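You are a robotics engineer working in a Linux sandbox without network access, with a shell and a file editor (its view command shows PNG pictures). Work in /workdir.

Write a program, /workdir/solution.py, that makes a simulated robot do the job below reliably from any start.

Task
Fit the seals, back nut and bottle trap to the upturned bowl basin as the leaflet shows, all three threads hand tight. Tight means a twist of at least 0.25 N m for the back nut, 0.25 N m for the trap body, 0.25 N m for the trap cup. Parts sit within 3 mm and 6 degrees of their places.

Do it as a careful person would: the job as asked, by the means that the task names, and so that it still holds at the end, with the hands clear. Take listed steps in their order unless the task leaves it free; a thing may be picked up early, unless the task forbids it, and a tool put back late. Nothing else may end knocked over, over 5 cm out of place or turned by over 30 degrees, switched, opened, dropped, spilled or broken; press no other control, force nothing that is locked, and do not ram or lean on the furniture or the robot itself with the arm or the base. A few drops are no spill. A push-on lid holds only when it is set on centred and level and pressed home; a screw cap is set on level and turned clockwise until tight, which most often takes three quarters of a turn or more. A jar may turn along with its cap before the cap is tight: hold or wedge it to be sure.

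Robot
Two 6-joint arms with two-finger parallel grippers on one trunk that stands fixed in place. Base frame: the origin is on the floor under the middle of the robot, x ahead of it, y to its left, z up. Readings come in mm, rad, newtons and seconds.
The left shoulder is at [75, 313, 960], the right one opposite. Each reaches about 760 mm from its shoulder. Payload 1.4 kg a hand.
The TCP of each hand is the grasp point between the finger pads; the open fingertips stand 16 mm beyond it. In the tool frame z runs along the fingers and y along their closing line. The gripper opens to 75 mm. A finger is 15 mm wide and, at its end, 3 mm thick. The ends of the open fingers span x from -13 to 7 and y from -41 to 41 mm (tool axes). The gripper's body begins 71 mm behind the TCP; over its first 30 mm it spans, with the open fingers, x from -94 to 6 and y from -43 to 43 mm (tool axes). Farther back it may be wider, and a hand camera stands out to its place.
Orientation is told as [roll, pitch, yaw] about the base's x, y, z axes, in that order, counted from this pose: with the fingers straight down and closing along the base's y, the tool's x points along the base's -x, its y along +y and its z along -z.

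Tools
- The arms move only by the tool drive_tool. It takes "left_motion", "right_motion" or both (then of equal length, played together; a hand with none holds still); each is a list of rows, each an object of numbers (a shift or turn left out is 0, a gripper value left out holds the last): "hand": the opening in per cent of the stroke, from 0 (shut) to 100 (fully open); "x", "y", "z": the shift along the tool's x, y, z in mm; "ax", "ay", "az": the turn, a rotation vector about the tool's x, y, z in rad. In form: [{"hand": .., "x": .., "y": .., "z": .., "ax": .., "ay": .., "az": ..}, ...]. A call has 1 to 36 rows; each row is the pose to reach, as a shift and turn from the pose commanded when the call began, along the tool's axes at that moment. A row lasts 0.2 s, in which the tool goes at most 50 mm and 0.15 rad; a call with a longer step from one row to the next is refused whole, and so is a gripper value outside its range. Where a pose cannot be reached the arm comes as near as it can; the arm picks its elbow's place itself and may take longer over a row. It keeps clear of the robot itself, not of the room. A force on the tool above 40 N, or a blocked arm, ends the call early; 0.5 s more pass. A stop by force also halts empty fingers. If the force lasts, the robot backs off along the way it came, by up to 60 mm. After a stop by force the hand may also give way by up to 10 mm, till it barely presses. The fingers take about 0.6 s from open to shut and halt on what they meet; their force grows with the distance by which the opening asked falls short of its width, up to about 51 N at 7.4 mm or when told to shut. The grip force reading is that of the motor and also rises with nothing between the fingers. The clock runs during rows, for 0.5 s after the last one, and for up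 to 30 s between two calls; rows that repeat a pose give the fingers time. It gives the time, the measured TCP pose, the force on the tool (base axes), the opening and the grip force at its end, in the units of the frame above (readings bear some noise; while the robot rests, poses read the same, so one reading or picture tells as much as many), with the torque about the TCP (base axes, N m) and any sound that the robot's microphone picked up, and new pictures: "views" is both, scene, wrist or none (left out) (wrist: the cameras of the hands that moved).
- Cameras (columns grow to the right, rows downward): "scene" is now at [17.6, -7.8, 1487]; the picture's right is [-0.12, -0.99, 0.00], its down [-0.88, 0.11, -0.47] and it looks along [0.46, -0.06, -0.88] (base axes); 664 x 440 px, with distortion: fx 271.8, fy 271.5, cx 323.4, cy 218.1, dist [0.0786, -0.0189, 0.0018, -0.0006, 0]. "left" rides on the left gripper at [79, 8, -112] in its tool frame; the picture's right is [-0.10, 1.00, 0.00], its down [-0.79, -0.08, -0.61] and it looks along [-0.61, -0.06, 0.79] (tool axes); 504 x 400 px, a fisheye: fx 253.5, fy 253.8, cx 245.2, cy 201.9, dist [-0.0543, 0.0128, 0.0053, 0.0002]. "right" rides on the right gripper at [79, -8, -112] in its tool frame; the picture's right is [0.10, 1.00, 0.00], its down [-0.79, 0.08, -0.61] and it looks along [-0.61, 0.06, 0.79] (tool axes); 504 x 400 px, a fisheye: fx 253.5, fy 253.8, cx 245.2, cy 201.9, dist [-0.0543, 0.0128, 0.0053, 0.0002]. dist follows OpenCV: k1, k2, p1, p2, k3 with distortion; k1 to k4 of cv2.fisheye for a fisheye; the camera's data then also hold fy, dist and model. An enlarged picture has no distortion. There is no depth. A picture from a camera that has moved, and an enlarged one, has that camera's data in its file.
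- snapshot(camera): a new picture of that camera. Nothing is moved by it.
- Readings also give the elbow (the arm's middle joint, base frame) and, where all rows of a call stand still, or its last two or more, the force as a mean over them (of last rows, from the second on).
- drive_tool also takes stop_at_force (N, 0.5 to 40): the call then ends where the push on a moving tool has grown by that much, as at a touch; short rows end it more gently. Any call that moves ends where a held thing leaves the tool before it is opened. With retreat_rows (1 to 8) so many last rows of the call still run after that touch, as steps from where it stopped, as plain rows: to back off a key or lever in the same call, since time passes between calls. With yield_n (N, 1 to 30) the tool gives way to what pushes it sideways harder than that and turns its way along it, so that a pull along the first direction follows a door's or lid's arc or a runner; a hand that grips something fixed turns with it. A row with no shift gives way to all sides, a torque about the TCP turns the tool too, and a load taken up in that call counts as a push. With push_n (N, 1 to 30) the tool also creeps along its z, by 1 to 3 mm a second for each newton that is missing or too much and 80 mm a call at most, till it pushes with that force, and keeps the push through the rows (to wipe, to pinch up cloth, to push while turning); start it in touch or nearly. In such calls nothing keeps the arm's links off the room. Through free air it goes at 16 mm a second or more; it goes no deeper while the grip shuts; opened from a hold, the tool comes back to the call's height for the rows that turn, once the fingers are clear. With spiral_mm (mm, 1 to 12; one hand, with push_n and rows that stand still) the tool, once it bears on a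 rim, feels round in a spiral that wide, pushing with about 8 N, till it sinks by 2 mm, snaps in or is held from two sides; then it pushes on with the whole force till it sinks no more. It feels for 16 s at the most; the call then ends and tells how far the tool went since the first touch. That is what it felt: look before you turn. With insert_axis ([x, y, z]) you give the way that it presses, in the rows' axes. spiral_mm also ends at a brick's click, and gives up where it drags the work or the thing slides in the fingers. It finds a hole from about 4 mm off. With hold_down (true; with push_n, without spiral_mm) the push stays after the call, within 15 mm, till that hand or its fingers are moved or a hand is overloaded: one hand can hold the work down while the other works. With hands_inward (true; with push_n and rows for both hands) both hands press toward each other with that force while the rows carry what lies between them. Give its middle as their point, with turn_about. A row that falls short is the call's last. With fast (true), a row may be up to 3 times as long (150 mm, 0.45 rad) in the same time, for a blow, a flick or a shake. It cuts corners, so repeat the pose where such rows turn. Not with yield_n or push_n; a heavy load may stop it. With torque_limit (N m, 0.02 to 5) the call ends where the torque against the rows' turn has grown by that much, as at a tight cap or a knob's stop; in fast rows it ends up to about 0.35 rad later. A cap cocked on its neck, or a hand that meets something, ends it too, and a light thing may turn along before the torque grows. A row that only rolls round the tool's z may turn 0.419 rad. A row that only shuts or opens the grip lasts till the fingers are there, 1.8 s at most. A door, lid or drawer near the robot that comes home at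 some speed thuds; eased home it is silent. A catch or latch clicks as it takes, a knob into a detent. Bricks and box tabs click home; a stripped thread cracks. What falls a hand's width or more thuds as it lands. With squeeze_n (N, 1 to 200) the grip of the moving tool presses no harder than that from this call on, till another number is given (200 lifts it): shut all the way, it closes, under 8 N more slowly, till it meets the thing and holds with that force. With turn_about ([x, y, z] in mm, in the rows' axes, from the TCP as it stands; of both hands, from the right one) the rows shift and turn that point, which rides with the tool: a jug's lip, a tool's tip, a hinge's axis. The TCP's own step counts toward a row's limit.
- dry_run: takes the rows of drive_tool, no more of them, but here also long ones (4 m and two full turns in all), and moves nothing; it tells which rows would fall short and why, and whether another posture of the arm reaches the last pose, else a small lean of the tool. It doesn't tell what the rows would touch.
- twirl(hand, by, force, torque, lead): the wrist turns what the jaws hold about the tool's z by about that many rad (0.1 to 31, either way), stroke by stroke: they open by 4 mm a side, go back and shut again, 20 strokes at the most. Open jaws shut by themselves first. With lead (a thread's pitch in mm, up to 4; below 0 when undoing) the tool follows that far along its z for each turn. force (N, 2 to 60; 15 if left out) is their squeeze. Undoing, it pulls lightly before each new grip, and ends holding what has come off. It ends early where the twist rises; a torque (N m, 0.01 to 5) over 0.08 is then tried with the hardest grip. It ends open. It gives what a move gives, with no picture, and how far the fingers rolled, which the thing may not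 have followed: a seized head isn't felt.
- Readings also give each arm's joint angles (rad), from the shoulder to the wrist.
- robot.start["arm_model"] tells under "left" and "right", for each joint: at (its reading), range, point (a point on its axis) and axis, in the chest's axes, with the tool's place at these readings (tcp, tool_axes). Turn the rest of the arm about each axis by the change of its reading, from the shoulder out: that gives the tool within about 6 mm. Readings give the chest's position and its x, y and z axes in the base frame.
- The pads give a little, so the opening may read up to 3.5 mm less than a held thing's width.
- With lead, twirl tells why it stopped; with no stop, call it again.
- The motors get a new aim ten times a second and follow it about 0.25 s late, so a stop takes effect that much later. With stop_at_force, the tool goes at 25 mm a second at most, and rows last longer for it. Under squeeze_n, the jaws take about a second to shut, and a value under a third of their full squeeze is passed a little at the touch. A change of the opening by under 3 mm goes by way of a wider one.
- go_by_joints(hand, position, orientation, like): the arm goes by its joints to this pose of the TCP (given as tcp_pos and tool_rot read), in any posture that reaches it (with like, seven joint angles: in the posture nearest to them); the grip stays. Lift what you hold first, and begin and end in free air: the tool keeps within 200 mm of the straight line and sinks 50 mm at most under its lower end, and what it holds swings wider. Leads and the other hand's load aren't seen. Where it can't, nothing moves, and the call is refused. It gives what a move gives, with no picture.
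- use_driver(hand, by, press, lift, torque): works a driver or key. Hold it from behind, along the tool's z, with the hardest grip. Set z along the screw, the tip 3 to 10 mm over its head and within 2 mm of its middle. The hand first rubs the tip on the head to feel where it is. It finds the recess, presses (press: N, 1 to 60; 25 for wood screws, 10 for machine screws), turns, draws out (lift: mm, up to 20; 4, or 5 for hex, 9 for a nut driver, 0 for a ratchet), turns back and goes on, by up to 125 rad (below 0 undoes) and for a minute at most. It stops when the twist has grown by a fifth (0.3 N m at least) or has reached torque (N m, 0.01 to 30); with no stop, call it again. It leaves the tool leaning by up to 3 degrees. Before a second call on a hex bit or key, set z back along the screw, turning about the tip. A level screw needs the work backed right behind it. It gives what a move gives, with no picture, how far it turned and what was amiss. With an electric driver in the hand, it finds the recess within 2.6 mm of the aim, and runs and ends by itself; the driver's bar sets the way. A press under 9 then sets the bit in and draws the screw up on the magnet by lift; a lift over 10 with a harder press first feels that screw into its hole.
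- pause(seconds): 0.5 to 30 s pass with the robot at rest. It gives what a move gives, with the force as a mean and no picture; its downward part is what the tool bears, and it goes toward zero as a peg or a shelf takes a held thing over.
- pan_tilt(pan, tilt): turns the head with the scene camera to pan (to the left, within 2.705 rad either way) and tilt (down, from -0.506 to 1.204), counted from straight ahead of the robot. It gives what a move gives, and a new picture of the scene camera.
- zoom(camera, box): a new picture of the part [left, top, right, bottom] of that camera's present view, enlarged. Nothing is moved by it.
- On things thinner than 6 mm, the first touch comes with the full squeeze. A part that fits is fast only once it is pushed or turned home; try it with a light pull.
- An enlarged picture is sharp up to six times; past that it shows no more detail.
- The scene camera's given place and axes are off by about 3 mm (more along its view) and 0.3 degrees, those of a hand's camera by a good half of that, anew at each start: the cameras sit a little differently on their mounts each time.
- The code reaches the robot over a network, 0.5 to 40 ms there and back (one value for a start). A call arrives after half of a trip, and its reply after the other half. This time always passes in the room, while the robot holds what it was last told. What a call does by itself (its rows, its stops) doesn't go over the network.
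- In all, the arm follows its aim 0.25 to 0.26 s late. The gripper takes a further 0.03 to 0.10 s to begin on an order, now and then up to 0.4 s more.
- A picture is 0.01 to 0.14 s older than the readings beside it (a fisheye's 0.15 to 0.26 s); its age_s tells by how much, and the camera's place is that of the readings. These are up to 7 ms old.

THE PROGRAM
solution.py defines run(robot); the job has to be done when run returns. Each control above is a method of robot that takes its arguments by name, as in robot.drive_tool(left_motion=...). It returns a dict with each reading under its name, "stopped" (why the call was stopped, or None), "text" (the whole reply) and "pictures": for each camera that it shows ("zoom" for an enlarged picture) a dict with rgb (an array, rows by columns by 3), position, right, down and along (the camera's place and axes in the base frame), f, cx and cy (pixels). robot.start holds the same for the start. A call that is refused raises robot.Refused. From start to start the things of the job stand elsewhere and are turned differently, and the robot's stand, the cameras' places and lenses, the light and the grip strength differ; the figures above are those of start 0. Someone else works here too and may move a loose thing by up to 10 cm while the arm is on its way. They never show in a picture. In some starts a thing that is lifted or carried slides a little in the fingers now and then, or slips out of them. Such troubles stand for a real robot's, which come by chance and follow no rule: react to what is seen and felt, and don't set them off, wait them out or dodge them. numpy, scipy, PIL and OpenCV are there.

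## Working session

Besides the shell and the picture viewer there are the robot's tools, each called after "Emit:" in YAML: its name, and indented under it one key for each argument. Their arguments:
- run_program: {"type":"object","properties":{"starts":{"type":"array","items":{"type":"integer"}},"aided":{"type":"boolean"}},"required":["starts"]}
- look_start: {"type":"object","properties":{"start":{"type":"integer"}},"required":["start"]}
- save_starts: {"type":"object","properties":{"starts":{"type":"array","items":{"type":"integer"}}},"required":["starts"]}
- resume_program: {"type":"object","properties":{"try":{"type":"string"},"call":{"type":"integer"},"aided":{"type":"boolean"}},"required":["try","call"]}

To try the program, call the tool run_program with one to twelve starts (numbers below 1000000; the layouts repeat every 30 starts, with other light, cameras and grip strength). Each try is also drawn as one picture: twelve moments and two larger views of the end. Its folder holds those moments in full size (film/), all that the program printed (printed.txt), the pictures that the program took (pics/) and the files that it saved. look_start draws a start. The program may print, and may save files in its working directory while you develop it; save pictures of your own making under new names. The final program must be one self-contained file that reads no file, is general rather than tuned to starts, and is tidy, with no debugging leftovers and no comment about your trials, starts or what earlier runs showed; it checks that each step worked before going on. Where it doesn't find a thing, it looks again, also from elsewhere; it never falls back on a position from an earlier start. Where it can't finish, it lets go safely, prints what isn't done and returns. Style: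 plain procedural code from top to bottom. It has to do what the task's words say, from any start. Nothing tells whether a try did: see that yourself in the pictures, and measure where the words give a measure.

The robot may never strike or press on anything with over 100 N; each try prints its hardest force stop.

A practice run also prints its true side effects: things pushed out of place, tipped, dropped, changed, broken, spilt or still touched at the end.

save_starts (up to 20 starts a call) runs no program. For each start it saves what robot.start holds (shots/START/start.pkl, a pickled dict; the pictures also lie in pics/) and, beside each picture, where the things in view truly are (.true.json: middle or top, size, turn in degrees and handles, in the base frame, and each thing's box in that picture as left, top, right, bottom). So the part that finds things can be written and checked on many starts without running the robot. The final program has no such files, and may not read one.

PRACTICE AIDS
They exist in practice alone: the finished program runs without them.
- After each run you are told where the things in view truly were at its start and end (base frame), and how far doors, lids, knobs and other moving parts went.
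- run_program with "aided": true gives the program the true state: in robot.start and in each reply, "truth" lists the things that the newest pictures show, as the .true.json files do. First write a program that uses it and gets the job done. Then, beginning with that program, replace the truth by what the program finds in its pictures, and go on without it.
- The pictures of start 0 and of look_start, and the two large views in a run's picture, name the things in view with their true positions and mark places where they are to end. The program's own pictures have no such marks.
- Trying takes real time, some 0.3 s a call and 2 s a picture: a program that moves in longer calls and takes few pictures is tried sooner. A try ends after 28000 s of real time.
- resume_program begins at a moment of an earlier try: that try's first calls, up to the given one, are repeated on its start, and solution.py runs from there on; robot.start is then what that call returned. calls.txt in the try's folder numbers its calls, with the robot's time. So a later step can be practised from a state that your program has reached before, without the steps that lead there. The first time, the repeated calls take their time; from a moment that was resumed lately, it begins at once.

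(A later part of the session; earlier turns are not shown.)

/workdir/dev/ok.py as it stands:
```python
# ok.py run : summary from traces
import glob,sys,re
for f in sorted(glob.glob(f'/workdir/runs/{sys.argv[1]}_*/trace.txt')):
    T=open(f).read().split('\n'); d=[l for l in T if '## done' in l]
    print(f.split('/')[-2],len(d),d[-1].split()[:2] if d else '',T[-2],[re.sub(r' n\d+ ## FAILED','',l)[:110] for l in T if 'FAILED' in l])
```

Emit:
run_program:
  starts: [220,226,188,214,275,283,287,288,290,292,298,299]
  aided: true

```text
start 220: the program ran to its end; ended at 1310 s after 617 calls; force stops 0; side effects: none; picture: runs/032_start220/film.png
truly, at the start (base frame, mm): thick seal middle [557.0, 237.0, 729.0], turned -32.0 degrees; slip washer middle [364.0, 186.0, 742.0], turned -84.0 degrees; stepped washer middle [372.0, 112.0, 745.0], turned -84.0 degrees; dip tube middle [566.0, -576.0, 756.0], turned -81.0 degrees; cup seal middle [380.0, 37.0, 742.0], turned -84.0 degrees; back nut middle [669.0, 86.0, 731.0], turned 125.0 degrees; trap body middle [541.0, -482.0, 758.0], turned 88.0 degrees; trap cup middle [637.0, -430.0, 751.0], turned 104.0 degrees; washer board middle [372.0, 112.0, 732.0], turned -84.0 degrees
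truly, at the end (base frame, mm): thick seal middle [534.0, -150.0, 803.0], turned -63.0 degrees; slip washer middle [534.0, -151.0, 810.0], turned -125.0 degrees; stepped washer middle [534.0, -150.0, 837.0], turned -125.0 degrees; dip tube middle [536.0, -150.0, 892.0], turned -33.0 degrees; cup seal middle [534.0, -150.0, 883.0], turned -105.0 degrees; back nut middle [534.0, -150.0, 818.0], turned 99.0 degrees; trap body middle [529.0, -153.0, 864.0], turned 117.0 degrees; trap cup middle [356.0, -134.0, 751.0], turned -39.0 degrees
Trouble at the step fit (trap cup): stopped in row 10 (right hand): the held thing left the tool; the commanded pose is now the measured one.
Trouble at the step fit (trap cup): the arm is held up.
Trouble at the step fit (trap cup): the arm is held up.
Trouble at the step fit (trap cup): the arm is held up.
Trouble at the step fit (trap cup): the arm is held up.
Not done: fit (trap cup), tighten (trap cup).

start 226: the program ran to its end; ended at 1342 s after 641 calls; force stops 0; side effects: none; picture: runs/032_start226/film.png
truly, at the start (base frame, mm): thick seal middle [374.0, 315.0, 729.0], turned 14.0 degrees; slip washer middle [510.0, 317.0, 742.0], turned -71.0 degrees; stepped washer middle [534.0, 246.0, 745.0], turned -71.0 degrees; dip tube middle [517.0, -274.0, 756.0], turned 97.0 degrees; cup seal middle [558.0, 175.0, 742.0], turned -71.0 degrees; back nut middle [703.0, 130.0, 731.0], turned 137.0 degrees; trap body middle [437.0, -323.0, 758.0], turned 180.0 degrees; trap cup middle [365.0, -189.0, 751.0], turned -106.0 degrees; bowl basin middle [535.0, -100.0, 782.0], turned -90.0 degrees
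truly, at the end (base frame, mm): thick seal middle [534.0, -101.0, 803.0], turned -7.0 degrees; slip washer middle [534.0, -101.0, 810.0], turned -84.0 degrees; dip tube middle [534.0, -100.0, 892.0], turned 107.0 degrees; cup seal middle [534.0, -99.0, 883.0], turned -96.0 degrees; back nut middle [534.0, -100.0, 818.0], turned 99.0 degrees; trap body middle [535.0, -106.0, 864.0], turned -176.0 degrees; trap cup middle [534.0, -100.0, 911.0], turned -113.0 degrees
All parts are seen in their seats, and all three threads were felt to be tight.

start 188: the program ran to its end; ended at 1508 s after 722 calls; force stops 0; side effects: none; picture: runs/032_start188/film.png
truly, at the start (base frame, mm): thick seal middle [715.0, 174.0, 729.0], turned -74.0 degrees; slip washer middle [575.0, 309.0, 742.0], turned -103.0 degrees; stepped washer middle [558.0, 236.0, 745.0], turned -103.0 degrees; dip tube middle [438.0, -467.0, 756.0], turned 45.0 degrees; cup seal middle [541.0, 162.0, 742.0], turned -103.0 degrees; back nut middle [438.0, 223.0, 731.0], turned -127.0 degrees; trap body middle [479.0, -330.0, 758.0], turned 71.0 degrees; trap cup middle [621.0, -327.0, 751.0], turned -42.0 degrees; bowl basin middle [585.0, -100.0, 782.0], turned -90.0 degrees
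truly, at the end (base frame, mm): thick seal middle [585.0, -100.0, 803.0], turned -95.0 degrees; slip washer middle [584.0, -100.0, 810.0], turned -87.0 degrees; dip tube middle [585.0, -100.0, 892.0], turned 82.0 degrees; cup seal middle [584.0, -100.0, 883.0], turned -128.0 degrees; back nut middle [585.0, -100.0, 818.0], turned -138.0 degrees; trap body middle [579.0, -99.0, 864.0], turned 82.0 degrees; trap cup middle [585.0, -100.0, 911.0], turned -35.0 degrees
Trouble at the step fit (thick seal): it isn't where it lay.
All parts are seen in their seats, and all three threads were felt to be tight.

start 214: the program ran to its end; ended at 1299 s after 638 calls; force stops 0; side effects: none; picture: runs/032_start214/film.png
truly, at the start (base frame, mm): thick seal middle [613.0, 222.0, 729.0], turned 76.0 degrees; slip washer middle [390.0, 255.0, 742.0], turned -53.0 degrees; stepped washer middle [436.0, 195.0, 745.0], turned -53.0 degrees; dip tube middle [546.0, -258.0, 756.0], turned 0.0 degrees; cup seal middle [481.0, 136.0, 742.0], turned -53.0 degrees; back nut middle [632.0, 125.0, 731.0], turned -50.0 degrees; trap body middle [484.0, -354.0, 758.0], turned -1.0 degrees; trap cup middle [350.0, -338.0, 751.0], turned 154.0 degrees; washer board middle [436.0, 195.0, 732.0], turned -53.0 degrees; bowl basin middle [535.0, -100.0, 782.0], turned -90.0 degrees
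truly, at the end (base frame, mm): thick seal middle [535.0, -101.0, 803.0], turned 55.0 degrees; slip washer middle [535.0, -101.0, 810.0], turned -86.0 degrees; stepped washer middle [535.0, -101.0, 837.0], turned -122.0 degrees; dip tube middle [535.0, -101.0, 892.0], turned -41.0 degrees; cup seal middle [535.0, -101.0, 883.0], turned -37.0 degrees; back nut middle [535.0, -100.0, 818.0], turned -80.0 degrees; trap body middle [533.0, -95.0, 864.0], turned 20.0 degrees; trap cup middle [535.0, -100.0, 911.0], turned 175.0 degrees
All parts are seen in their seats, and all three threads were felt to be tight.

start 275: the program ran to its end; ended at 1320 s after 616 calls; force stops 0; side effects: none; picture: runs/032_start275/film.png
truly, at the start (base frame, mm): thick seal middle [631.0, 121.0, 729.0], turned -105.0 degrees; slip washer middle [482.0, 308.0, 742.0], turned -106.0 degrees; stepped washer middle [462.0, 235.0, 745.0], turned -106.0 degrees; dip tube middle [426.0, -409.0, 756.0], turned -120.0 degrees; cup seal middle [442.0, 163.0, 742.0], turned -106.0 degrees; back nut middle [695.0, 235.0, 731.0], turned -53.0 degrees; trap body middle [527.0, -301.0, 758.0], turned -174.0 degrees; trap cup middle [393.0, -306.0, 751.0], turned 68.0 degrees; bowl basin middle [535.0, -100.0, 782.0], turned -90.0 degrees; washer board middle [462.0, 235.0, 732.0], turned -106.0 degrees
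truly, at the end (base frame, mm): thick seal middle [534.0, -101.0, 803.0], turned -164.0 degrees; slip washer middle [534.0, -101.0, 810.0], turned -84.0 degrees; stepped washer middle [536.0, -100.0, 837.0], turned 175.0 degrees; dip tube middle [535.0, -100.0, 892.0], turned -81.0 degrees; cup seal middle [534.0, -100.0, 883.0], turned -126.0 degrees; back nut middle [535.0, -100.0, 818.0], turned -79.0 degrees; trap body middle [536.0, -106.0, 864.0], turned -164.0 degrees; trap cup middle [535.0, -100.0, 911.0], turned 79.0 degrees
All parts are seen in their seats, and all three threads were felt to be tight.

start 283: the program ran to its end; ended at 1910 s after 1084 calls; force stops 0; side effects: none; picture: runs/032_start283/film.png
truly, at the start (base frame, mm): thick seal middle [502.0, 477.0, 729.0], turned -97.0 degrees; slip washer middle [617.0, 346.0, 742.0], turned -123.0 degrees; stepped washer middle [576.0, 283.0, 745.0], turned -123.0 degrees; dip tube middle [483.0, -125.0, 756.0], turned -80.0 degrees; cup seal middle [535.0, 220.0, 742.0], turned -123.0 degrees; back nut middle [749.0, 221.0, 731.0], turned -75.0 degrees; trap body middle [548.0, -247.0, 758.0], turned 109.0 degrees; trap cup middle [699.0, -193.0, 751.0], turned 17.0 degrees; washer board middle [576.0, 283.0, 732.0], turned -123.0 degrees
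truly, at the end (base frame, mm): thick seal middle [634.0, 0.0, 803.0], turned -148.0 degrees; slip washer middle [633.0, 1.0, 810.0], turned -175.0 degrees; stepped washer middle [633.0, 0.0, 837.0], turned 176.0 degrees; dip tube middle [634.0, 1.0, 892.0], turned -52.0 degrees; cup seal middle [633.0, 0.0, 883.0], turned -156.0 degrees; back nut middle [633.0, 0.0, 818.0], turned -69.0 degrees; trap body middle [628.0, -3.0, 864.0], turned 120.0 degrees; trap cup middle [633.0, 0.0, 911.0], turned 27.0 degrees
Trouble at the step fit (dip tube): it doesn't sit in the hand as it did.
All parts are seen in their seats, and all three threads were felt to be tight.

start 287: the program ran to its end; ended at 1289 s after 595 calls; force stops 0; side effects: none; picture: runs/032_start287/film.png
truly, at the start (base frame, mm): thick seal middle [763.0, 285.0, 729.0], turned 71.0 degrees; slip washer middle [465.0, 325.0, 742.0], turned -98.0 degrees; stepped washer middle [454.0, 251.0, 745.0], turned -98.0 degrees; dip tube middle [502.0, -290.0, 756.0], turned 68.0 degrees; cup seal middle [443.0, 177.0, 742.0], turned -98.0 degrees; back nut middle [590.0, 195.0, 731.0], turned -63.0 degrees; trap body middle [409.0, -413.0, 758.0], turned -105.0 degrees; trap cup middle [588.0, -274.0, 751.0], turned -66.0 degrees; washer board middle [454.0, 251.0, 732.0], turned -98.0 degrees
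truly, at the end (base frame, mm): thick seal middle [535.0, -51.0, 803.0], turned 39.0 degrees; slip washer middle [535.0, -51.0, 810.0], turned 176.0 degrees; dip tube middle [536.0, -50.0, 892.0], turned 95.0 degrees; cup seal middle [534.0, -50.0, 883.0], turned -120.0 degrees; back nut middle [535.0, -50.0, 818.0], turned -140.0 degrees; trap body middle [541.0, -47.0, 864.0], turned -65.0 degrees; trap cup middle [535.0, -50.0, 911.0], turned -49.0 degrees; washer board middle [454.0, 251.0, 732.0], turned -98.0 degrees
Trouble at the step fit (thick seal): it isn't where it lay.
All parts are seen in their seats, and all three threads were felt to be tight.

start 288: the program ran to its end; ended at 1317 s after 627 calls; force stops 0; side effects: none; picture: runs/032_start288/film.png
truly, at the start (base frame, mm): thick seal middle [359.0, 186.0, 729.0], turned -170.0 degrees; slip washer middle [470.0, 370.0, 742.0], turned -84.0 degrees; stepped washer middle [478.0, 296.0, 745.0], turned -84.0 degrees; dip tube middle [470.0, -193.0, 756.0], turned -174.0 degrees; cup seal middle [487.0, 221.0, 742.0], turned -84.0 degrees; back nut middle [630.0, 307.0, 731.0], turned 53.0 degrees; trap body middle [384.0, -227.0, 758.0], turned 65.0 degrees; trap cup middle [528.0, -313.0, 751.0], turned -117.0 degrees; washer board middle [478.0, 296.0, 732.0], turned -84.0 degrees; bowl basin middle [535.0, 0.0, 782.0], turned -90.0 degrees
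truly, at the end (base frame, mm): thick seal middle [535.0, 0.0, 803.0], turned 179.0 degrees; slip washer middle [535.0, 1.0, 810.0], turned -76.0 degrees; stepped washer middle [535.0, -1.0, 837.0], turned -65.0 degrees; dip tube middle [535.0, -1.0, 892.0], turned -156.0 degrees; cup seal middle [535.0, 1.0, 883.0], turned -87.0 degrees; back nut middle [535.0, 0.0, 818.0], turned -8.0 degrees; trap body middle [529.0, 1.0, 864.0], turned 76.0 degrees; trap cup middle [535.0, 0.0, 911.0], turned -101.0 degrees; washer board middle [478.0, 296.0, 732.0], turned -84.0 degrees
All parts are seen in their seats, and all three threads were felt to be tight.

start 290: the program ran to its end; ended at 1332 s after 651 calls; force stops 0; side effects: none; picture: runs/032_start290/film.png
truly, at the start (base frame, mm): thick seal middle [669.0, 123.0, 729.0], turned -80.0 degrees; slip washer middle [435.0, 290.0, 742.0], turned -81.0 degrees; stepped washer middle [446.0, 216.0, 745.0], turned -81.0 degrees; dip tube middle [379.0, -276.0, 756.0], turned 68.0 degrees; cup seal middle [457.0, 142.0, 742.0], turned -81.0 degrees; back nut middle [649.0, 346.0, 731.0], turned 22.0 degrees; trap body middle [383.0, -411.0, 758.0], turned 44.0 degrees; trap cup middle [468.0, -308.0, 751.0], turned -27.0 degrees; bowl basin middle [535.0, -50.0, 782.0], turned -90.0 degrees; washer board middle [446.0, 216.0, 732.0], turned -81.0 degrees
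truly, at the end (base frame, mm): thick seal middle [535.0, -50.0, 803.0], turned -100.0 degrees; slip washer middle [535.0, -50.0, 810.0], turned -86.0 degrees; stepped washer middle [535.0, -50.0, 837.0], turned -73.0 degrees; dip tube middle [535.0, -51.0, 892.0], turned 97.0 degrees; cup seal middle [534.0, -50.0, 883.0], turned -97.0 degrees; back nut middle [535.0, -50.0, 818.0], turned -18.0 degrees; trap body middle [529.0, -50.0, 864.0], turned 85.0 degrees; trap cup middle [535.0, -50.0, 911.0], turned -7.0 degrees
All parts are seen in their seats, and all three threads were felt to be tight.

start 292: the program ran to its end; ended at 1334 s after 645 calls; force stops 0; side effects: none; picture: runs/032_start292/film.png
truly, at the start (base frame, mm): thick seal middle [606.0, 168.0, 729.0], turned -91.0 degrees; slip washer middle [420.0, 320.0, 742.0], turned -102.0 degrees; stepped washer middle [405.0, 247.0, 745.0], turned -102.0 degrees; dip tube middle [561.0, -263.0, 756.0], turned -142.0 degrees; cup seal middle [390.0, 173.0, 742.0], turned -102.0 degrees; back nut middle [529.0, 227.0, 731.0], turned -8.0 degrees; trap body middle [481.0, -237.0, 758.0], turned 171.0 degrees; trap cup middle [461.0, -462.0, 751.0], turned 143.0 degrees; washer board middle [405.0, 247.0, 732.0], turned -102.0 degrees; bowl basin middle [535.0, -50.0, 782.0], turned -90.0 degrees
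truly, at the end (base frame, mm): thick seal middle [534.0, -50.0, 803.0], turned -121.0 degrees; slip washer middle [535.0, -50.0, 810.0], turned 174.0 degrees; stepped washer middle [534.0, -50.0, 837.0], turned -179.0 degrees; dip tube middle [535.0, -50.0, 892.0], turned -113.0 degrees; cup seal middle [534.0, -51.0, 883.0], turned -117.0 degrees; back nut middle [534.0, -50.0, 818.0], turned -18.0 degrees; trap body middle [535.0, -57.0, 864.0], turned -175.0 degrees; trap cup middle [534.0, -50.0, 911.0], turned -175.0 degrees; washer board middle [405.0, 247.0, 732.0], turned -102.0 degrees
All parts are seen in their seats, and all three threads were felt to be tight.

start 298: the program ran to its end; ended at 1537 s after 815 calls; force stops 0; side effects: none; picture: runs/032_start298/film.png
truly, at the start (base frame, mm): thick seal middle [688.0, 350.0, 729.0], turned -81.0 degrees; slip washer middle [535.0, 402.0, 742.0], turned -111.0 degrees; stepped washer middle [508.0, 332.0, 745.0], turned -111.0 degrees; dip tube middle [512.0, -188.0, 756.0], turned 109.0 degrees; cup seal middle [481.0, 262.0, 742.0], turned -111.0 degrees; back nut middle [416.0, -5.0, 731.0], turned -77.0 degrees; trap body middle [497.0, -266.0, 758.0], turned 125.0 degrees; trap cup middle [717.0, -215.0, 751.0], turned 121.0 degrees; washer board middle [508.0, 332.0, 732.0], turned -111.0 degrees; bowl basin middle [585.0, 0.0, 782.0], turned -90.0 degrees
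truly, at the end (base frame, mm): thick seal middle [585.0, 0.0, 803.0], turned -112.0 degrees; slip washer middle [585.0, 0.0, 810.0], turned -177.0 degrees; stepped washer middle [585.0, 0.0, 837.0], turned -172.0 degrees; dip tube middle [585.0, -1.0, 892.0], turned 128.0 degrees; cup seal middle [584.0, -1.0, 883.0], turned -155.0 degrees; back nut middle [585.0, 0.0, 818.0], turned -129.0 degrees; trap body middle [580.0, -4.0, 864.0], turned 127.0 degrees; trap cup middle [585.0, 0.0, 911.0], turned 134.0 degrees; washer board middle [508.0, 332.0, 732.0], turned -111.0 degrees
All parts are seen in their seats, and all three threads were felt to be tight.

start 299: the program ran to its end; ended at 825 s after 369 calls; force stops 0; side effects: none; picture: runs/032_start299/film.png
truly, at the start (base frame, mm): thick seal middle [412.0, 195.0, 729.0], turned -64.0 degrees; slip washer middle [212.0, 258.0, 742.0], turned -46.0 degrees; stepped washer middle [264.0, 204.0, 745.0], turned -46.0 degrees; dip tube middle [358.0, -77.0, 756.0], turned -135.0 degrees; cup seal middle [316.0, 150.0, 742.0], turned -46.0 degrees; back nut middle [284.0, 37.0, 731.0], turned 126.0 degrees; trap body middle [699.0, -133.0, 758.0], turned -178.0 degrees; trap cup middle [684.0, -262.0, 751.0], turned -130.0 degrees; washer board middle [264.0, 204.0, 732.0], turned -46.0 degrees; bowl basin middle [520.0, 25.0, 782.0], turned -45.0 degrees
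truly, at the end (base frame, mm): thick seal middle [518.0, 25.0, 803.0], turned -94.0 degrees; slip washer middle [518.0, 25.0, 810.0], turned 28.0 degrees; stepped washer middle [250.0, 193.0, 745.0], turned -59.0 degrees; dip tube middle [358.0, -77.0, 756.0], turned -135.0 degrees; cup seal middle [283.0, 128.0, 740.0], turned -55.0 degrees; back nut middle [519.0, 25.0, 818.0], turned 168.0 degrees; trap body middle [699.0, -133.0, 758.0], turned -178.0 degrees; trap cup middle [684.0, -262.0, 751.0], turned -130.0 degrees; washer board middle [237.0, 189.0, 732.0], turned -62.0 degrees
Trouble at the step fit (stepped washer): the arm can't get there.
Trouble at the step fit (stepped washer): the arm can't get there.
Trouble at the step fit (stepped washer): the arm can't get there.
Trouble at the step fit (stepped washer): the arm can't get there.
Trouble at the step fit (stepped washer): the arm can't get there.
Not done: fit (stepped washer), fit (trap body), tighten (trap body), fit (dip tube), fit (cup seal), fit (trap cup), tighten (trap cup).
```

```bash
cd /workdir/dev; python3 ok.py 032; grep -n -A70 "done fit cup seal" ../runs/032_start220/trace.txt | cut -c1-230
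```

```text
032_start188 13 ['1494s', 'c713'] cpu 202 ["82s c32 fit thick seal it isn't where it lay"]
032_start214 13 ['1285s', 'c629'] cpu 175 []
032_start220 11 ['971s', 'c452'] cpu 226 ['996s c463 fit trap cup stopped in row 10 (right hand): the held thing left the tool; the commanded pose is now', '1047s c490 fit trap cup the arm is held up', '1120s c524 fit trap cup the arm is held up', '1195s c560 fit trap cup the arm is held up', '1280s c601 fit trap cup the arm is held up']
032_start226 13 ['1328s', 'c632'] cpu 188 []
032_start275 13 ['1306s', 'c607'] cpu 205 []
032_start283 13 ['1895s', 'c1075'] cpu 202 ["1241s c695 fit dip tube it doesn't sit in the hand as it did"]
032_start287 13 ['1275s', 'c586'] cpu 187 ["80s c31 fit thick seal it isn't where it lay"]
032_start288 13 ['1303s', 'c618'] cpu 176 []
032_start290 13 ['1318s', 'c642'] cpu 167 []
032_start292 13 ['1320s', 'c636'] cpu 174 []
032_start298 13 ['1522s', 'c806'] cpu 180 []
032_start299 6 ['525s', 'c229'] cpu 236 ["560s c237 fit stepped washer the arm can't get there", "623s c266 fit stepped washer the arm can't get there", "686s c299 fit stepped washer the arm can't get there", "748s c330 fit stepped washer the arm can't get there", "809s c359 fit stepped washer the arm can't get there"]
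341:971s c452 n125 ## done fit cup seal T[534.0, -150.0] z156 yaw-105 tilt0
342-971s c452 n125 # trap cup 0.99 right [37.50 -10.00 20.00]
343-971s c452 n125   travel right [632.14 -430.31 823.76] 7 16.90
344-982s c454 n126   part trap cup [6.73 -0.20 -5.48] [0.20 -0.16 0.00] 0.60 T[637.0, -430.0] z0 yaw104 tilt0
345-984s c456 n127   part trap cup [-4.26 -2.27 2.12] [-1.33 0.27 -0.00] 0.63 T[637.0, -430.0] z0 yaw104 tilt0
346-990s c459 n127   grip 56.10 58.80
347-992s c461 n128   held [0.62 0.29 -1.66] [-0.69 -1.25 0.52] 0.77 56.10
348-992s c461 n128   travel right [531.59 -152.77 988.28] 8 2.61
349-995s c462 n128 STOP stopped in row 10 (right hand): the held thing left the tool; the commanded pose is now the measured one []
350-996s c463 n128 ## FAILED fit trap cup stopped in row 10 (right hand): the held thing left the tool; the commanded pose is now the measured one
351-1000s c467 n128   travel right [230.43 -500.25 1006.00] 1 65.79
352-1006s c474 n130 survey 0.10 [534.63 -150.70 723.63] [('trap cu', array([655.00, -538.00, 724.00]), 0.61)]
353-1006s c474 n130 # trap cup 0.83 right [47.50 -20.00 20.00]
354-1006s c474 n130   travel right [648.31 -535.24 822.10] 1 31.09
355-1018s c476 n131   part trap cup [2.25 -3.83 -0.52] [0.27 0.08 -0.00] 0.69 T[650.0, -533.0] z0 yaw-109 tilt180
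356-1021s c478 n132   part trap cup [0.58 1.63 1.20] [0.19 -0.36 0.00] 0.61 T[650.0, -533.0] z0 yaw-109 tilt180
357-1028s c482 n132   grip 56.50 58.90
358-1030s c484 n133   held [-1.88 1.87 0.70] [-0.06 -1.26 0.06] 0.60 56.50
359-1030s c484 n134   held [-6.21 -1.40 7.31] [-1.43 -3.76 1.53] 0.60 56.50
360-1030s c484 n134   travel right [528.13 -154.71 986.92] 8 6.00
361-1038s c486 n135   stack [1.71 0.42 1.54] [0.03 -0.07 -0.95] 0.67
362-1038s c486 n136   held [-0.35 0.31 -0.21] [0.71 1.04 -0.76] 0.70 56.00
363-1044s c487 n136   FAR [-8.65 -5.31 -20.74] [-0.33 1.20 0.86 1.75 -0.07 -0.12]
364-1046s c489 n136   FAR [-8.99 -4.56 -20.85] [-0.22 1.20 0.86 1.78 -0.00 -0.07]
365-1047s c490 n136 ## FAILED fit trap cup the arm is held up
366-1049s c492 n136   travel right [372.90 -74.90 784.06] 13 44.33
367-1058s c494 n136     sink 0.00 15.21 3.33
368-1060s c495 n136     sink 0.00 3.33 1.31
369-1062s c496 n136     sink 1.00 1.31 1.13
370-1065s c499 n136   set down [380.00 -70.00 723.63] [390.75 -58.21 724.63] T[383.0, -64.0] z0 yaw-66 tilt177 old
371-1068s c501 n136   travel right [230.43 -500.25 1006.00] 4 36.02
372-1076s c508 n138 survey -0.25 [534.50 -150.67 724.09] [('trap cu', array([384.00, -65.00, 724.00]), 0.69)]
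373-1076s c508 n138 # trap cup 0.90 right [30.00 10.00 20.00]
374-1076s c508 n138   travel right [380.34 -65.94 823.95] 1 31.15
375-1093s c510 n139   part trap cup [-2.27 1.78 5.29] [0.46 -0.74 0.00] 0.69 T[383.0, -64.0] z0 yaw-66 tilt177 old
376-1095s c512 n140   part trap cup [-0.18 -0.25 -2.67] [0.10 -0.02 0.00] 0.61 T[383.0, -64.0] z0 yaw-66 tilt177 old
377-1102s c516 n140   grip 55.60 58.70
378-1104s c518 n141   held [-1.53 0.28 6.13] [0.06 2.21 -0.01] 0.72 55.60
379-1104s c518 n141   travel right [525.56 -154.25 993.58] 12 33.53
380-1111s c520 n142   stack [-1.03 0.57 0.88] [-0.03 0.24 -0.80] 0.57
381-1111s c520 n143   held [4.58 0.42 5.45] [-0.05 2.05 0.03] 0.71 55.20
382-1116s c521 n143   FAR [-0.27 0.20 -20.09] [0.11 1.72 1.24 -1.12 0.30 0.19]
383-1119s c523 n143   FAR [-0.30 -0.66 -18.72] [0.00 1.61 1.12 -0.95 0.21 0.08]
384-1120s c524 n143 ## FAILED fit trap cup the arm is held up
385-1121s c526 n143   travel right [335.32 -179.27 797.98] 13 44.01
386-1133s c529 n143     sink 0.00 16.04 2.47
387-1135s c530 n143     sink 0.00 2.47 -1.51
388-1136s c531 n143     sink 1.00 -1.51 -0.97
389-1139s c534 n143   set down [345.00 -175.00 724.09] [348.62 -172.76 723.37] T[341.0, -177.0] z0 yaw-59 tilt180 old
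390-1142s c536 n143   travel right [230.43 -500.25 1006.00] 3 26.34
391-1149s c543 n145 survey 0.00 [534.02 -150.66 724.48] [('trap cu', array([343.00, -179.00, 724.00]), 0.66)]
392-1149s c543 n145 # trap cup 0.95 right [30.00 20.00 20.00]
393-1149s c543 n145   travel right [338.74 -179.91 824.33] 1 30.79
394-1164s c545 n146   part trap cup [-2.22 1.67 2.36] [0.47 -0.56 0.00] 0.69 T[341.0, -177.0] z0 yaw-59 tilt180 old
395-1166s c547 n147   part trap cup [1.77 0.81 -3.36] [0.45 0.93 0.01] 0.56 T[341.0, -177.0] z0 yaw-59 tilt180 old
396-1175s c552 n147   grip 55.50 58.50
397-1177s c554 n148   held [-1.03 0.63 4.61] [0.02 2.61 -0.02] 0.62 55.50
398-1177s c554 n149   held [-7.63 -0.27 14.39] [-1.80 -14.20 1.09] 0.57 55.50
399-1177s c554 n149   travel right [524.13 -153.95 994.20] 12 34.46
400-1185s c556 n150   stack [-0.24 -1.44 -0.23] [-0.13 0.31 -0.63] 0.58
401-1185s c556 n151   held [0.57 1.54 -1.01] [-1.37 -2.20 0.93] 0.61 55.50
402-1185s c556 n152   held [-3.65 -2.05 5.67] [-0.00 -5.12 0.09] 0.69 55.50
403-1192s c557 n152   FAR [-1.79 -0.72 -16.76] [-0.01 1.74 0.34 0.18 0.04 0.01]
404-1195s c559 n152   FAR [-2.03 -0.50 -16.40] [0.00 1.57 0.57 0.01 -0.00 0.14]
405-1195s c560 n152 ## FAILED fit trap cup the arm is held up
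406-1197s c562 n152   travel right [368.09 -70.66 795.93] 13 44.15
407-1207s c564 n152     sink 0.00 19.47 9.61
408-1209s c565 n152     sink 0.00 9.61 0.90
409-1211s c566 n152     sink 0.00 0.90 -3.49
410-1212s c567 n152     sink 0.00 -3.49 -3.85
411-1214s c568 n152     sink 1.00 -3.85 -5.79
```

```bash
cd /workdir/dev; grep -v "step \|stroke\| turn " ../runs/032_start299/trace.txt | cut -c1-260 | awk 'NR<30 || /##|# |STOP|FAR|far/' ; grep -A40 "done tighten back nut" ../runs/032_start299/trace.txt | cut -c1-300
```

```text
13s c13 n1 survey -0.10 [519.14 25.34 718.48] [('thick s', array([412.00, 196.00, 718.00]), 0.92), ('slip wa', array([211.00, 259.00, 733.00]), 0.69), ('back nu', array([283.00, 37.00, 718.00]), 0.85), ('stepped', array([263.00, 205.00, 733.00]), 0.79), ('trap
13s c13 n1   travel right [515.39 22.20 909.60] 1 59.00
34s c15 n1   fingers [0.85 1.31 0.21] 0.96
34s c16 n2   stack [16.61 14.52 20.20] [0.97 -5.45 -0.01] 0.81
34s c16 n2   travel right [510.05 25.34 907.39] 1 41.73
41s c18 n3   stack [-3.88 -0.56 3.77] [-0.92 0.02 0.08] 0.81
41s c18 n3   travel right [517.47 20.75 909.60] 1 38.82
47s c20 n4   stack [-1.73 2.06 -0.55] [0.01 0.16 0.01] 0.86
47s c20 n4   terms right 0 [-0.37 0.18 0.17 4.47 -1.30 2.52] [17.54 -3.40 -8.58]
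47s c20 n4 ## done calibrate right None
47s c20 n4   travel right [230.43 -500.25 1006.00] 1 60.18
55s c21 n4   travel left [513.63 28.53 908.75] 1 26.29
61s c23 n4   fingers [-1.60 -0.05 0.19] 0.97
61s c24 n5   stack [6.66 -13.06 16.38] [-1.69 -2.32 0.00] 0.88
61s c24 n5   travel left [516.03 33.89 907.39] 1 41.06
67s c26 n6   stack [-2.04 -1.60 -0.70] [0.17 0.03 -0.02] 0.89
67s c26 n6   travel left [514.32 24.50 909.60] 1 38.65
74s c28 n7   stack [0.40 -0.95 1.66] [-0.17 -0.29 0.01] 0.87
74s c28 n7   terms left 0 [0.26 0.50 0.21 2.24 0.22 0.50] [8.07 2.24 -4.37]
74s c28 n7 ## done calibrate left None
74s c28 n7 # thick seal 0.59 left [30.00 0.00 -30.00]
74s c28 n7   travel left [407.40 196.28 774.74] 4 28.62
93s c30 n8   part thick seal [-2.30 1.03 0.05] [0.27 -0.14 0.00] 0.77 T[412.0, 195.0] z0 yaw-64 tilt0
96s c32 n9   part thick seal [-0.18 -0.34 0.43] [0.10 -0.11 0.00] 0.85 T[412.0, 195.0] z0 yaw-64 tilt0
100s c34 n9   grip 55.50 51.10
102s c36 n10   held [-0.34 0.03 -0.30] [0.04 -0.42 -0.02] 0.76 55.50
102s c36 n10   travel left [516.34 27.08 872.78] 8 40.81
109s c38 n11   stack [-0.56 1.10 -0.77] [-0.06 0.09 -0.01] 0.84
109s c38 n12   held [-0.01 -0.06 -0.19] [0.15 -0.22 -0.08] 0.70 55.50
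146s c66 n22 ## done fit thick seal T[520.0, 25.0] z74 yaw-95 tilt0
146s c66 n22 # relay slip washer left [-25.00 -26.35 70.00] [485.00 245.00 718.48]
199s c84 n26 # slip washer 0.81 left [30.00 -10.00 -30.00]
265s c124 n41 ## done fit slip washer T[520.0, 25.0] z83 yaw27 tilt0
265s c124 n41 # back nut 0.87 left [30.00 276.45 -30.00]
335s c156 n54 ## done fit back nut T[520.0, 25.0] z94 yaw-180 tilt0
525s c229 n64 ## done tighten back nut T[519.0, 25.0] z87 yaw168 tilt0
525s c229 n64 # stepped washer 0.88 right [30.00 100.00 40.00]
560s c236 n66 STOP None ["right hand out of reach, approached as far as the arm can: row 1 (row 1: the arm would meet the robot's body; short by 9.0 mm and 0.017 rad)"]
560s c237 n66 ## FAILED fit stepped washer the arm can't get there
589s c259 n70 # stepped washer 0.74 right [30.00 90.00 40.00]
622s c265 n72 STOP None ["right hand out of reach, approached as far as the arm can: row 3 (row 3: the arm would meet the robot's body; short by 6.0 mm and 0.017 rad)"]
623s c266 n72 ## FAILED fit stepped washer the arm can't get there
653s c292 n76 # stepped washer 0.79 right [35.00 120.00 40.00]
685s c298 n78 STOP None ["right hand out of reach, approached as far as the arm can: row 3 (row 3: the arm would meet the robot's body; short by 5.0 mm and 0.017 rad)"]
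686s c299 n78 ## FAILED fit stepped washer the arm can't get there
713s c323 n82 # stepped washer 0.75 right [30.00 90.00 40.00]
748s c329 n84 STOP None ["right hand out of reach, approached as far as the arm can: row 4 (row 4: the arm would meet the robot's body; short by 4.0 mm and 0.0 rad)"]
748s c330 n84 ## FAILED fit stepped washer the arm can't get there
777s c352 n88 # stepped washer 0.79 right [35.00 120.00 40.00]
808s c358 n90 STOP None ["right hand out of reach, approached as far as the arm can: row 2 (row 2: the arm would meet the robot's body; short by 3.0 mm and 0.0 rad)"]
809s c359 n90 ## FAILED fit stepped washer the arm can't get there
525s c229 n64 ## done tighten back nut T[519.0, 25.0] z87 yaw168 tilt0
525s c229 n64 # stepped washer 0.88 right [30.00 100.00 40.00]
525s c229 n64   travel left [230.43 500.25 1006.00] 5 28.56
547s c230 n64   travel right [263.72 200.78 791.74] 3 26.98
556s c233 n65   part stepped washer [-16.13 -10.10 3.33] [0.30 0.14 0.00] 0.92 T[250.0, 193.0] z15 yaw-59 tilt0
559s c235 n66   part stepped washer [-2.18 2.03 1.82] [0.18 0.02 0.00] 0.94 T[250.0, 193.0] z15 yaw-59 tilt0
560s c236 n66 STOP None ["right hand out of reach, approached as far as the arm can: row 1 (row 1: the arm would meet the robot's body; short by 9.0 mm and 0.017 rad)"]
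560s c237 n66 ## FAILED fit stepped washer the arm can't get there
564s c241 n66   travel right [230.43 -500.25 1006.00] 5 28.27
575s c250 n68 survey 0.10 [518.00 25.28 718.13] [('stepped', array([249.00, 194.00, 733.00]), 0.9), ('trap bo', array([698.00, -127.00, 718.00]), 0.82), ('dip tub', array([357.00, -77.00, 718.00]), 0.86), ('cup sea', array([280.00, 127.00, 733.00]), 0.44), ('trap cu', array([683.00, -262.00, 718.00]
583s c254 n69 survey -0.35 [518.00 25.28 718.13] [('stepped', array([249.00, 195.00, 733.00]), 0.93), ('trap bo', array([698.00, -127.00, 718.00]), 0.82), ('dip tub', array([357.00, -77.00, 718.00]), 0.86), ('cup sea', array([280.00, 127.00, 733.00]), 0.44), ('trap cu', array([684.00, -261.00, 718.0
589s c259 n70 survey 0.45 [518.00 25.28 718.13] [('stepped', array([249.00, 195.00, 733.00]), 0.93), ('trap bo', array([698.00, -127.00, 718.00]), 0.82), ('dip tub', array([357.00, -77.00, 718.00]), 0.88), ('cup sea', array([279.00, 126.00, 733.00]), 0.46), ('trap cu', array([684.00, -261.00, 718.00
589s c259 n70 # stepped washer 0.74 right [30.00 90.00 40.00]
589s c259 n70   travel right [249.17 191.11 791.39] 5 29.11
618s c262 n71   part stepped washer [0.44 1.53 3.12] [0.17 -0.12 0.00] 0.94 T[250.0, 193.0] z15 yaw-59 tilt0
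620s c264 n72   part stepped washer [-3.05 0.65 -0.30] [-0.05 0.19 0.00] 0.92 T[250.0, 193.0] z15 yaw-59 tilt0
622s c265 n72 STOP None ["right hand out of reach, approached as far as the arm can: row 3 (row 3: the arm would meet the robot's body; short by 6.0 mm and 0.017 rad)"]
623s c266 n72 ## FAILED fit stepped washer the arm can't get there
626s c270 n72   travel right [230.43 -500.25 1006.00] 6 26.48
638s c282 n74 survey -0.25 [517.93 26.03 718.88] [('stepped', array([249.00, 195.00, 734.00]), 0.9), ('trap bo', array([698.00, -126.00, 719.00]), 0.82), ('dip tub', array([357.00, -76.00, 719.00]), 0.85), ('cup sea', array([279.00, 127.00, 734.00]), 0.45), ('trap cu', array([683.00, -261.00, 719.00
648s c287 n75 survey 0.30 [517.93 26.03 718.88] [('stepped', array([249.00, 195.00, 734.00]), 0.9), ('trap bo', array([698.00, -126.00, 719.00]), 0.82), ('dip tub', array([357.00, -76.00, 719.00]), 0.85), ('cup sea', array([279.00, 126.00, 734.00]), 0.46), ('trap cu', array([683.00, -261.00, 719.00]
653s c292 n76 survey -0.60 [517.93 26.03 718.88] [('stepped', array([249.00, 195.00, 734.00]), 0.9), ('trap bo', array([700.00, -126.00, 719.00]), 0.84), ('dip tub', array([357.00, -76.00, 719.00]), 0.85), ('cup sea', array([279.00, 126.00, 734.00]), 0.46), ('trap cu', array([684.00, -261.00, 719.00
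653s c292 n76 # stepped washer 0.79 right [35.00 120.00 40.00]
653s c292 n76   travel right [251.21 190.53 791.91] 3 27.89
681s c295 n77   part stepped washer [-0.43 2.02 1.50] [0.15 0.04 0.00] 0.95 T[250.0, 193.0] z15 yaw-59 tilt0
684s c297 n78   part stepped washer [-2.08 1.03 0.67] [0.03 -0.12 0.00] 0.94 T[250.0, 193.0] z15 yaw-59 tilt0
685s c298 n78 STOP None ["right hand out of reach, approached as far as the arm can: row 3 (row 3: the arm would meet the robot's body; short by 5.0 mm and 0.017 rad)"]
686s c299 n78 ## FAILED fit stepped washer the arm can't get there
689s c303 n78   travel right [230.43 -500.25 1006.00] 4 27.33
700s c312 n80 survey 0.00 [517.93 25.50 718.33] [('stepped', array([249.00, 194.00, 733.00]), 0.9), ('trap bo', array([698.00, -127.00, 718.00]), 0.83), ('dip tub', array([357.00, -77.00, 718.00]), 0.86), ('cup sea', array([279.00, 127.00, 733.00]), 0.46), ('trap cu', array([683.00, -261.00, 718.00]
708s c318 n81 survey 0.50 [517.93 25.50 718.33] [('stepped', array([249.00, 194.00, 733.00]), 0.9), ('trap bo', array([698.00, -127.00, 718.00]), 0.83), ('dip tub', array([357.00, -78.00, 718.00]), 0.87), ('cup sea', array([279.00, 127.00, 733.00]), 0.46), ('trap cu', array([683.00, -261.00, 718.00]
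713s c323 n82 survey -0.50 [517.93 25.50 718.33] [('stepped', array([249.00, 196.00, 733.00]), 0.92), ('trap bo', array([698.00, -127.00, 718.00]), 0.83), ('dip tub', array([357.00, -78.00, 718.00]), 0.87), ('cup sea', array([279.00, 127.00, 733.00]), 0.46), ('trap cu', array([684.00, -261.00, 718.0
713s c323 n82 # stepped washer 0.75 right [30.00 90.00 40.00]
713s c323 n82   travel right [249.25 191.48 791.59] 5 29.19
744s c326 n83   part stepped washer [-0.21 1.15 2.33] [0.10 -0.07 0.00] 0.94 T[250.0, 193.0] z15 yaw-59 tilt0
746s c328 n84   part stepped washer [-2.50 0.44 0.21] [0.00 0.11 0.00] 0.93 T[250.0, 193.0] z15 yaw-59 tilt0
748s c329 n84 STOP None ["right hand out of reach, approached as far as the arm can: row 4 (row 4: the arm would meet the robot's body; short by 4.0 mm and 0.0 rad)"]
748s c330 n84 ## FAILED fit stepped washer the arm can't get there
752s c334 n84   travel right [230.43 -500.25 1006.00] 7 32.51
764s c342 n86 survey -0.15 [517.98 25.76 718.64] [('stepped', array([249.00, 195.00, 734.00]), 0.9), ('trap bo', array([698.00, -126.00, 719.00]), 0.83), ('dip tub', array([357.00, -76.00, 719.00]), 0.84), ('cup sea', array([284.00, 130.00, 734.00]), 0.43), ('trap cu', array([683.00, -261.00, 719.00
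772s c348 n87 survey 0.20 [517.98 25.76 718.64] [('stepped', array([249.00, 195.00, 734.00]), 0.9), ('trap bo', array([697.00, -127.00, 719.00]), 0.84), ('dip tub', array([357.00, -77.00, 719.00]), 0.86), ('cup sea', array([279.00, 127.00, 734.00]), 0.47), ('trap cu', array([682.00, -262.00, 719.00]
```

View /workdir/runs/032_start299/film.png

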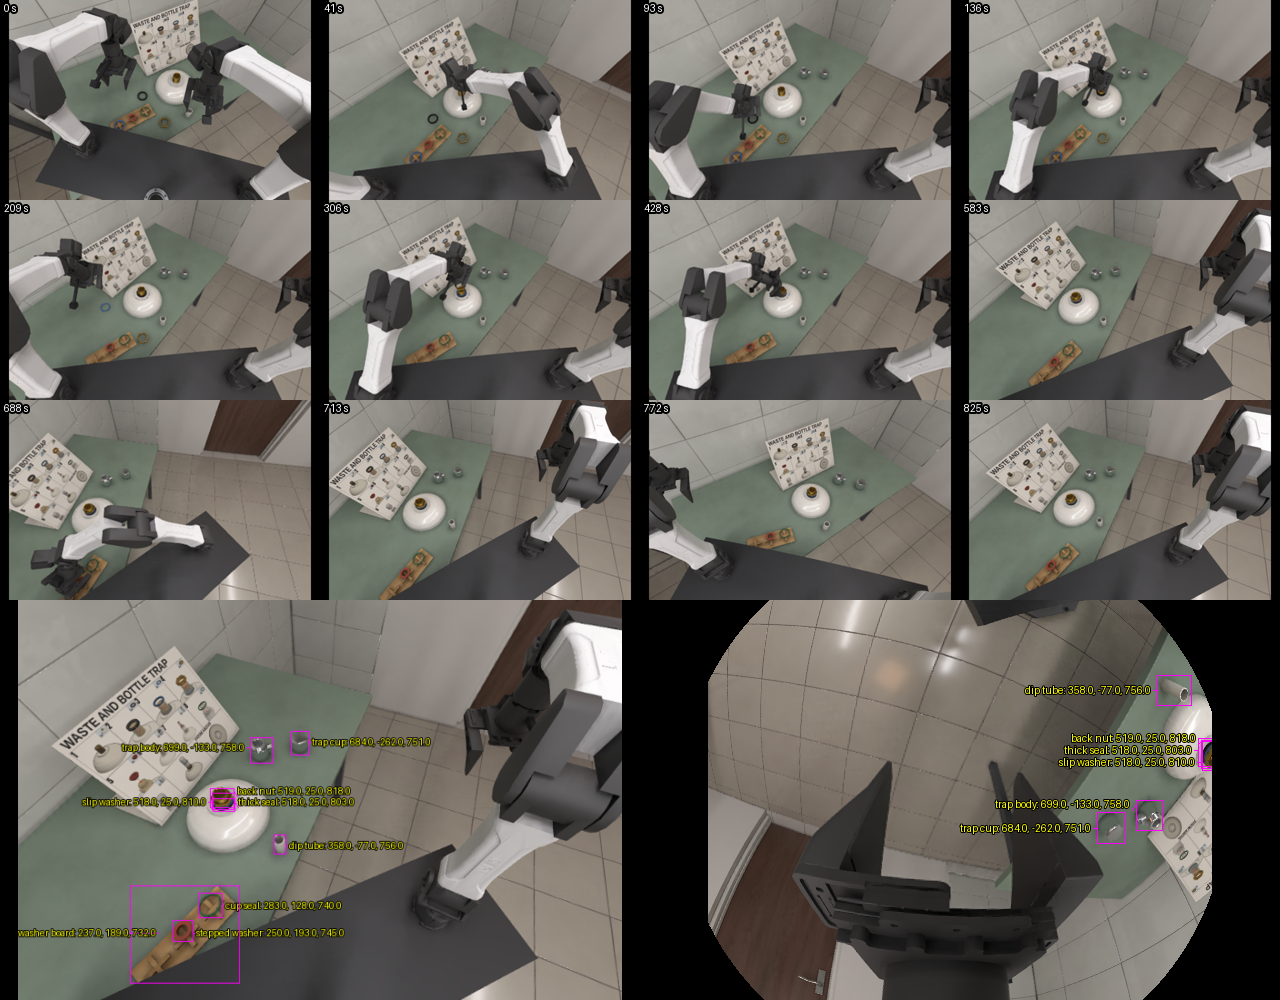

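```bash
cd /workdir/dev; cat mv.py; python3 mv.py 032; grep -l "left the tool" ../runs/*/trace.txt | while read f; do echo $f; grep -B3 -A8 "STOP.*left the tool" $f | grep -E "STOP|survey| part |# " | cut -c1-200 | head -6; done
```

```text
# mv.py run : when did loose things move
import pickle,glob,sys,numpy as np
for f in sorted(glob.glob(f'/workdir/runs/{sys.argv[1]}_start{sys.argv[2] if len(sys.argv)>2 else ""}*/log.pkl')):
    L=pickle.load(open(f,'rb')); last={}; first={}; done=set()
    for c,(n,k,r,_) in enumerate(L):
        for t in r.get('truth',[]):
            nm=t['name']; p=np.array(t['centre'])
            if nm in last and nm not in done and np.linalg.norm(p-last[nm][1])>2.5:
                if p[2]-first[nm][2]>8: done.add(nm)
                else: print(f.split('/')[-2],nm,'c%d'%last[nm][0],last[nm][1],'-> c%d'%c,p,'yaw',last[nm][2],t['yaw'],'tilt',t['tilt'])
            last[nm]=(c,p,t['yaw']); first.setdefault(nm,p)
032_start188 thick seal c29 [715. 174. 729.] -> c30 [709. 226. 729.] yaw -74.0 -73.0 tilt 0
032_start214 cup seal c477 [481. 136. 742.] -> c478 [481. 134. 744.] yaw -53.0 -53.0 tilt 4
032_start283 back nut c118 [751. 220. 731.] -> c119 [671. 229. 731.] yaw -75.0 -88.0 tilt 0
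032_start283 back nut c134 [671. 229. 731.] -> c135 [674. 227. 731.] yaw -88.0 -79.0 tilt 1
032_start287 thick seal c28 [763. 285. 729.] -> c29 [741. 239. 729.] yaw 71.0 72.0 tilt 0
032_start299 stepped washer c73 [264. 204. 745.] -> c74 [250. 193. 746.] yaw -46.0 -59.0 tilt 0
032_start299 cup seal c73 [316. 150. 742.] -> c74 [283. 128. 740.] yaw -46.0 -55.0 tilt 13
032_start299 washer board c73 [264. 204. 732.] -> c74 [237. 189. 732.] yaw -46.0 -62.0 tilt 0
../runs/018_start122/trace.txt
291s c151 n43 STOP stopped in row 12 (right hand): the held thing left the tool; the commanded pose is now the measured one
291s c152 n43 ## FAILED fit back nut stopped in row 12 (right hand): the held thing left the tool; the commanded pose is now the measured one
303s c164 n45 survey 0.10 [536.78 -198.88 723.20] [('trap cu', array([753.00, -442.00, 723.00]), 0.55), ('cup sea', array([420.00, 45.00, 738.00]), 0.87), ('dip tub', array([492.00, -414.00, 723.00]),
303s c164 n45 # back nut 0.98 right [40.00 24.98 10.00]
327s c167 n46   part back nut [-2.27 2.46 0.39] [0.03 0.14 0.02] 0.89 T[594.0, 9.0] z0 yaw-125 tilt0
330s c169 n47   part back nut [0.28 -0.73 -0.29] [-0.05 0.07 0.13] 0.87 T[594.0, 9.0] z0 yaw-125 tilt0
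../runs/028_start214/trace.txt
358s c181 n52   part back nut [2.46 -1.83 -3.51] [0.19 0.46 -0.64] 0.92 T[632.0, 125.0] z0 yaw-50 tilt0
361s c183 n53   part back nut [1.35 1.86 -0.17] [0.21 -0.08 0.33] 0.91 T[632.0, 125.0] z0 yaw-50 tilt0
368s c186 n53 STOP stopped in row 8 (left hand): the held thing left the tool; the commanded pose is now the measured one []
369s c187 n53 ## FAILED fit back nut stopped in row 8 (left hand): the held thing left the tool; the commanded pose is now the measured one
381s c200 n55 survey 0.10 [532.25 -101.06 718.50] [('back nu', array([624.00, 124.00, 718.00]), 0.92), ('stepped', array([432.00, 195.00, 733.00]), 0.75), ('trap bo', array([483.00, -362.00, 718.00]),
381s c200 n55 # back nut 0.68 left [40.00 340.98 -40.00]
../runs/028_start219/trace.txt
225s c110 n36 STOP stopped in row 12 (left hand): the held thing left the tool; the commanded pose is now the measured one []
226s c111 n36 ## FAILED fit back nut stopped in row 12 (left hand): the held thing left the tool; the commanded pose is now the measured one
238s c127 n38 survey 0.10 [534.99 -198.30 721.86] [('back nu', array([653.00, 95.00, 722.00]), 0.94), ('stepped', array([490.00, 81.00, 737.00]), 0.72), ('trap bo', array([360.00, -212.00, 722.00]), 0
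238s c127 n38 # relay back nut left [40.00 328.04 0.00] [415.00 -70.00 721.86]
268s c130 n39   part back nut [4.45 -1.90 -2.55] [0.10 0.30 -1.35] 0.93 T[654.0, 92.0] z0 yaw58 tilt180
271s c132 n40   part back nut [2.63 -1.07 1.60] [0.06 -0.21 0.06] 0.92 T[654.0, 92.0] z0 yaw58 tilt180
../runs/032_start220/trace.txt
995s c462 n128 STOP stopped in row 10 (right hand): the held thing left the tool; the commanded pose is now the measured one []
996s c463 n128 ## FAILED fit trap cup stopped in row 10 (right hand): the held thing left the tool; the commanded pose is now the measured one
1006s c474 n130 survey 0.10 [534.63 -150.70 723.63] [('trap cu', array([655.00, -538.00, 724.00]), 0.61)]
1006s c474 n130 # trap cup 0.83 right [47.50 -20.00 20.00]
1018s c476 n131   part trap cup [2.25 -3.83 -0.52] [0.27 0.08 -0.00] 0.69 T[650.0, -533.0] z0 yaw-109 tilt180
1021s c478 n132   part trap cup [0.58 1.63 1.20] [0.19 -0.36 0.00] 0.61 T[650.0, -533.0] z0 yaw-109 tilt180
```

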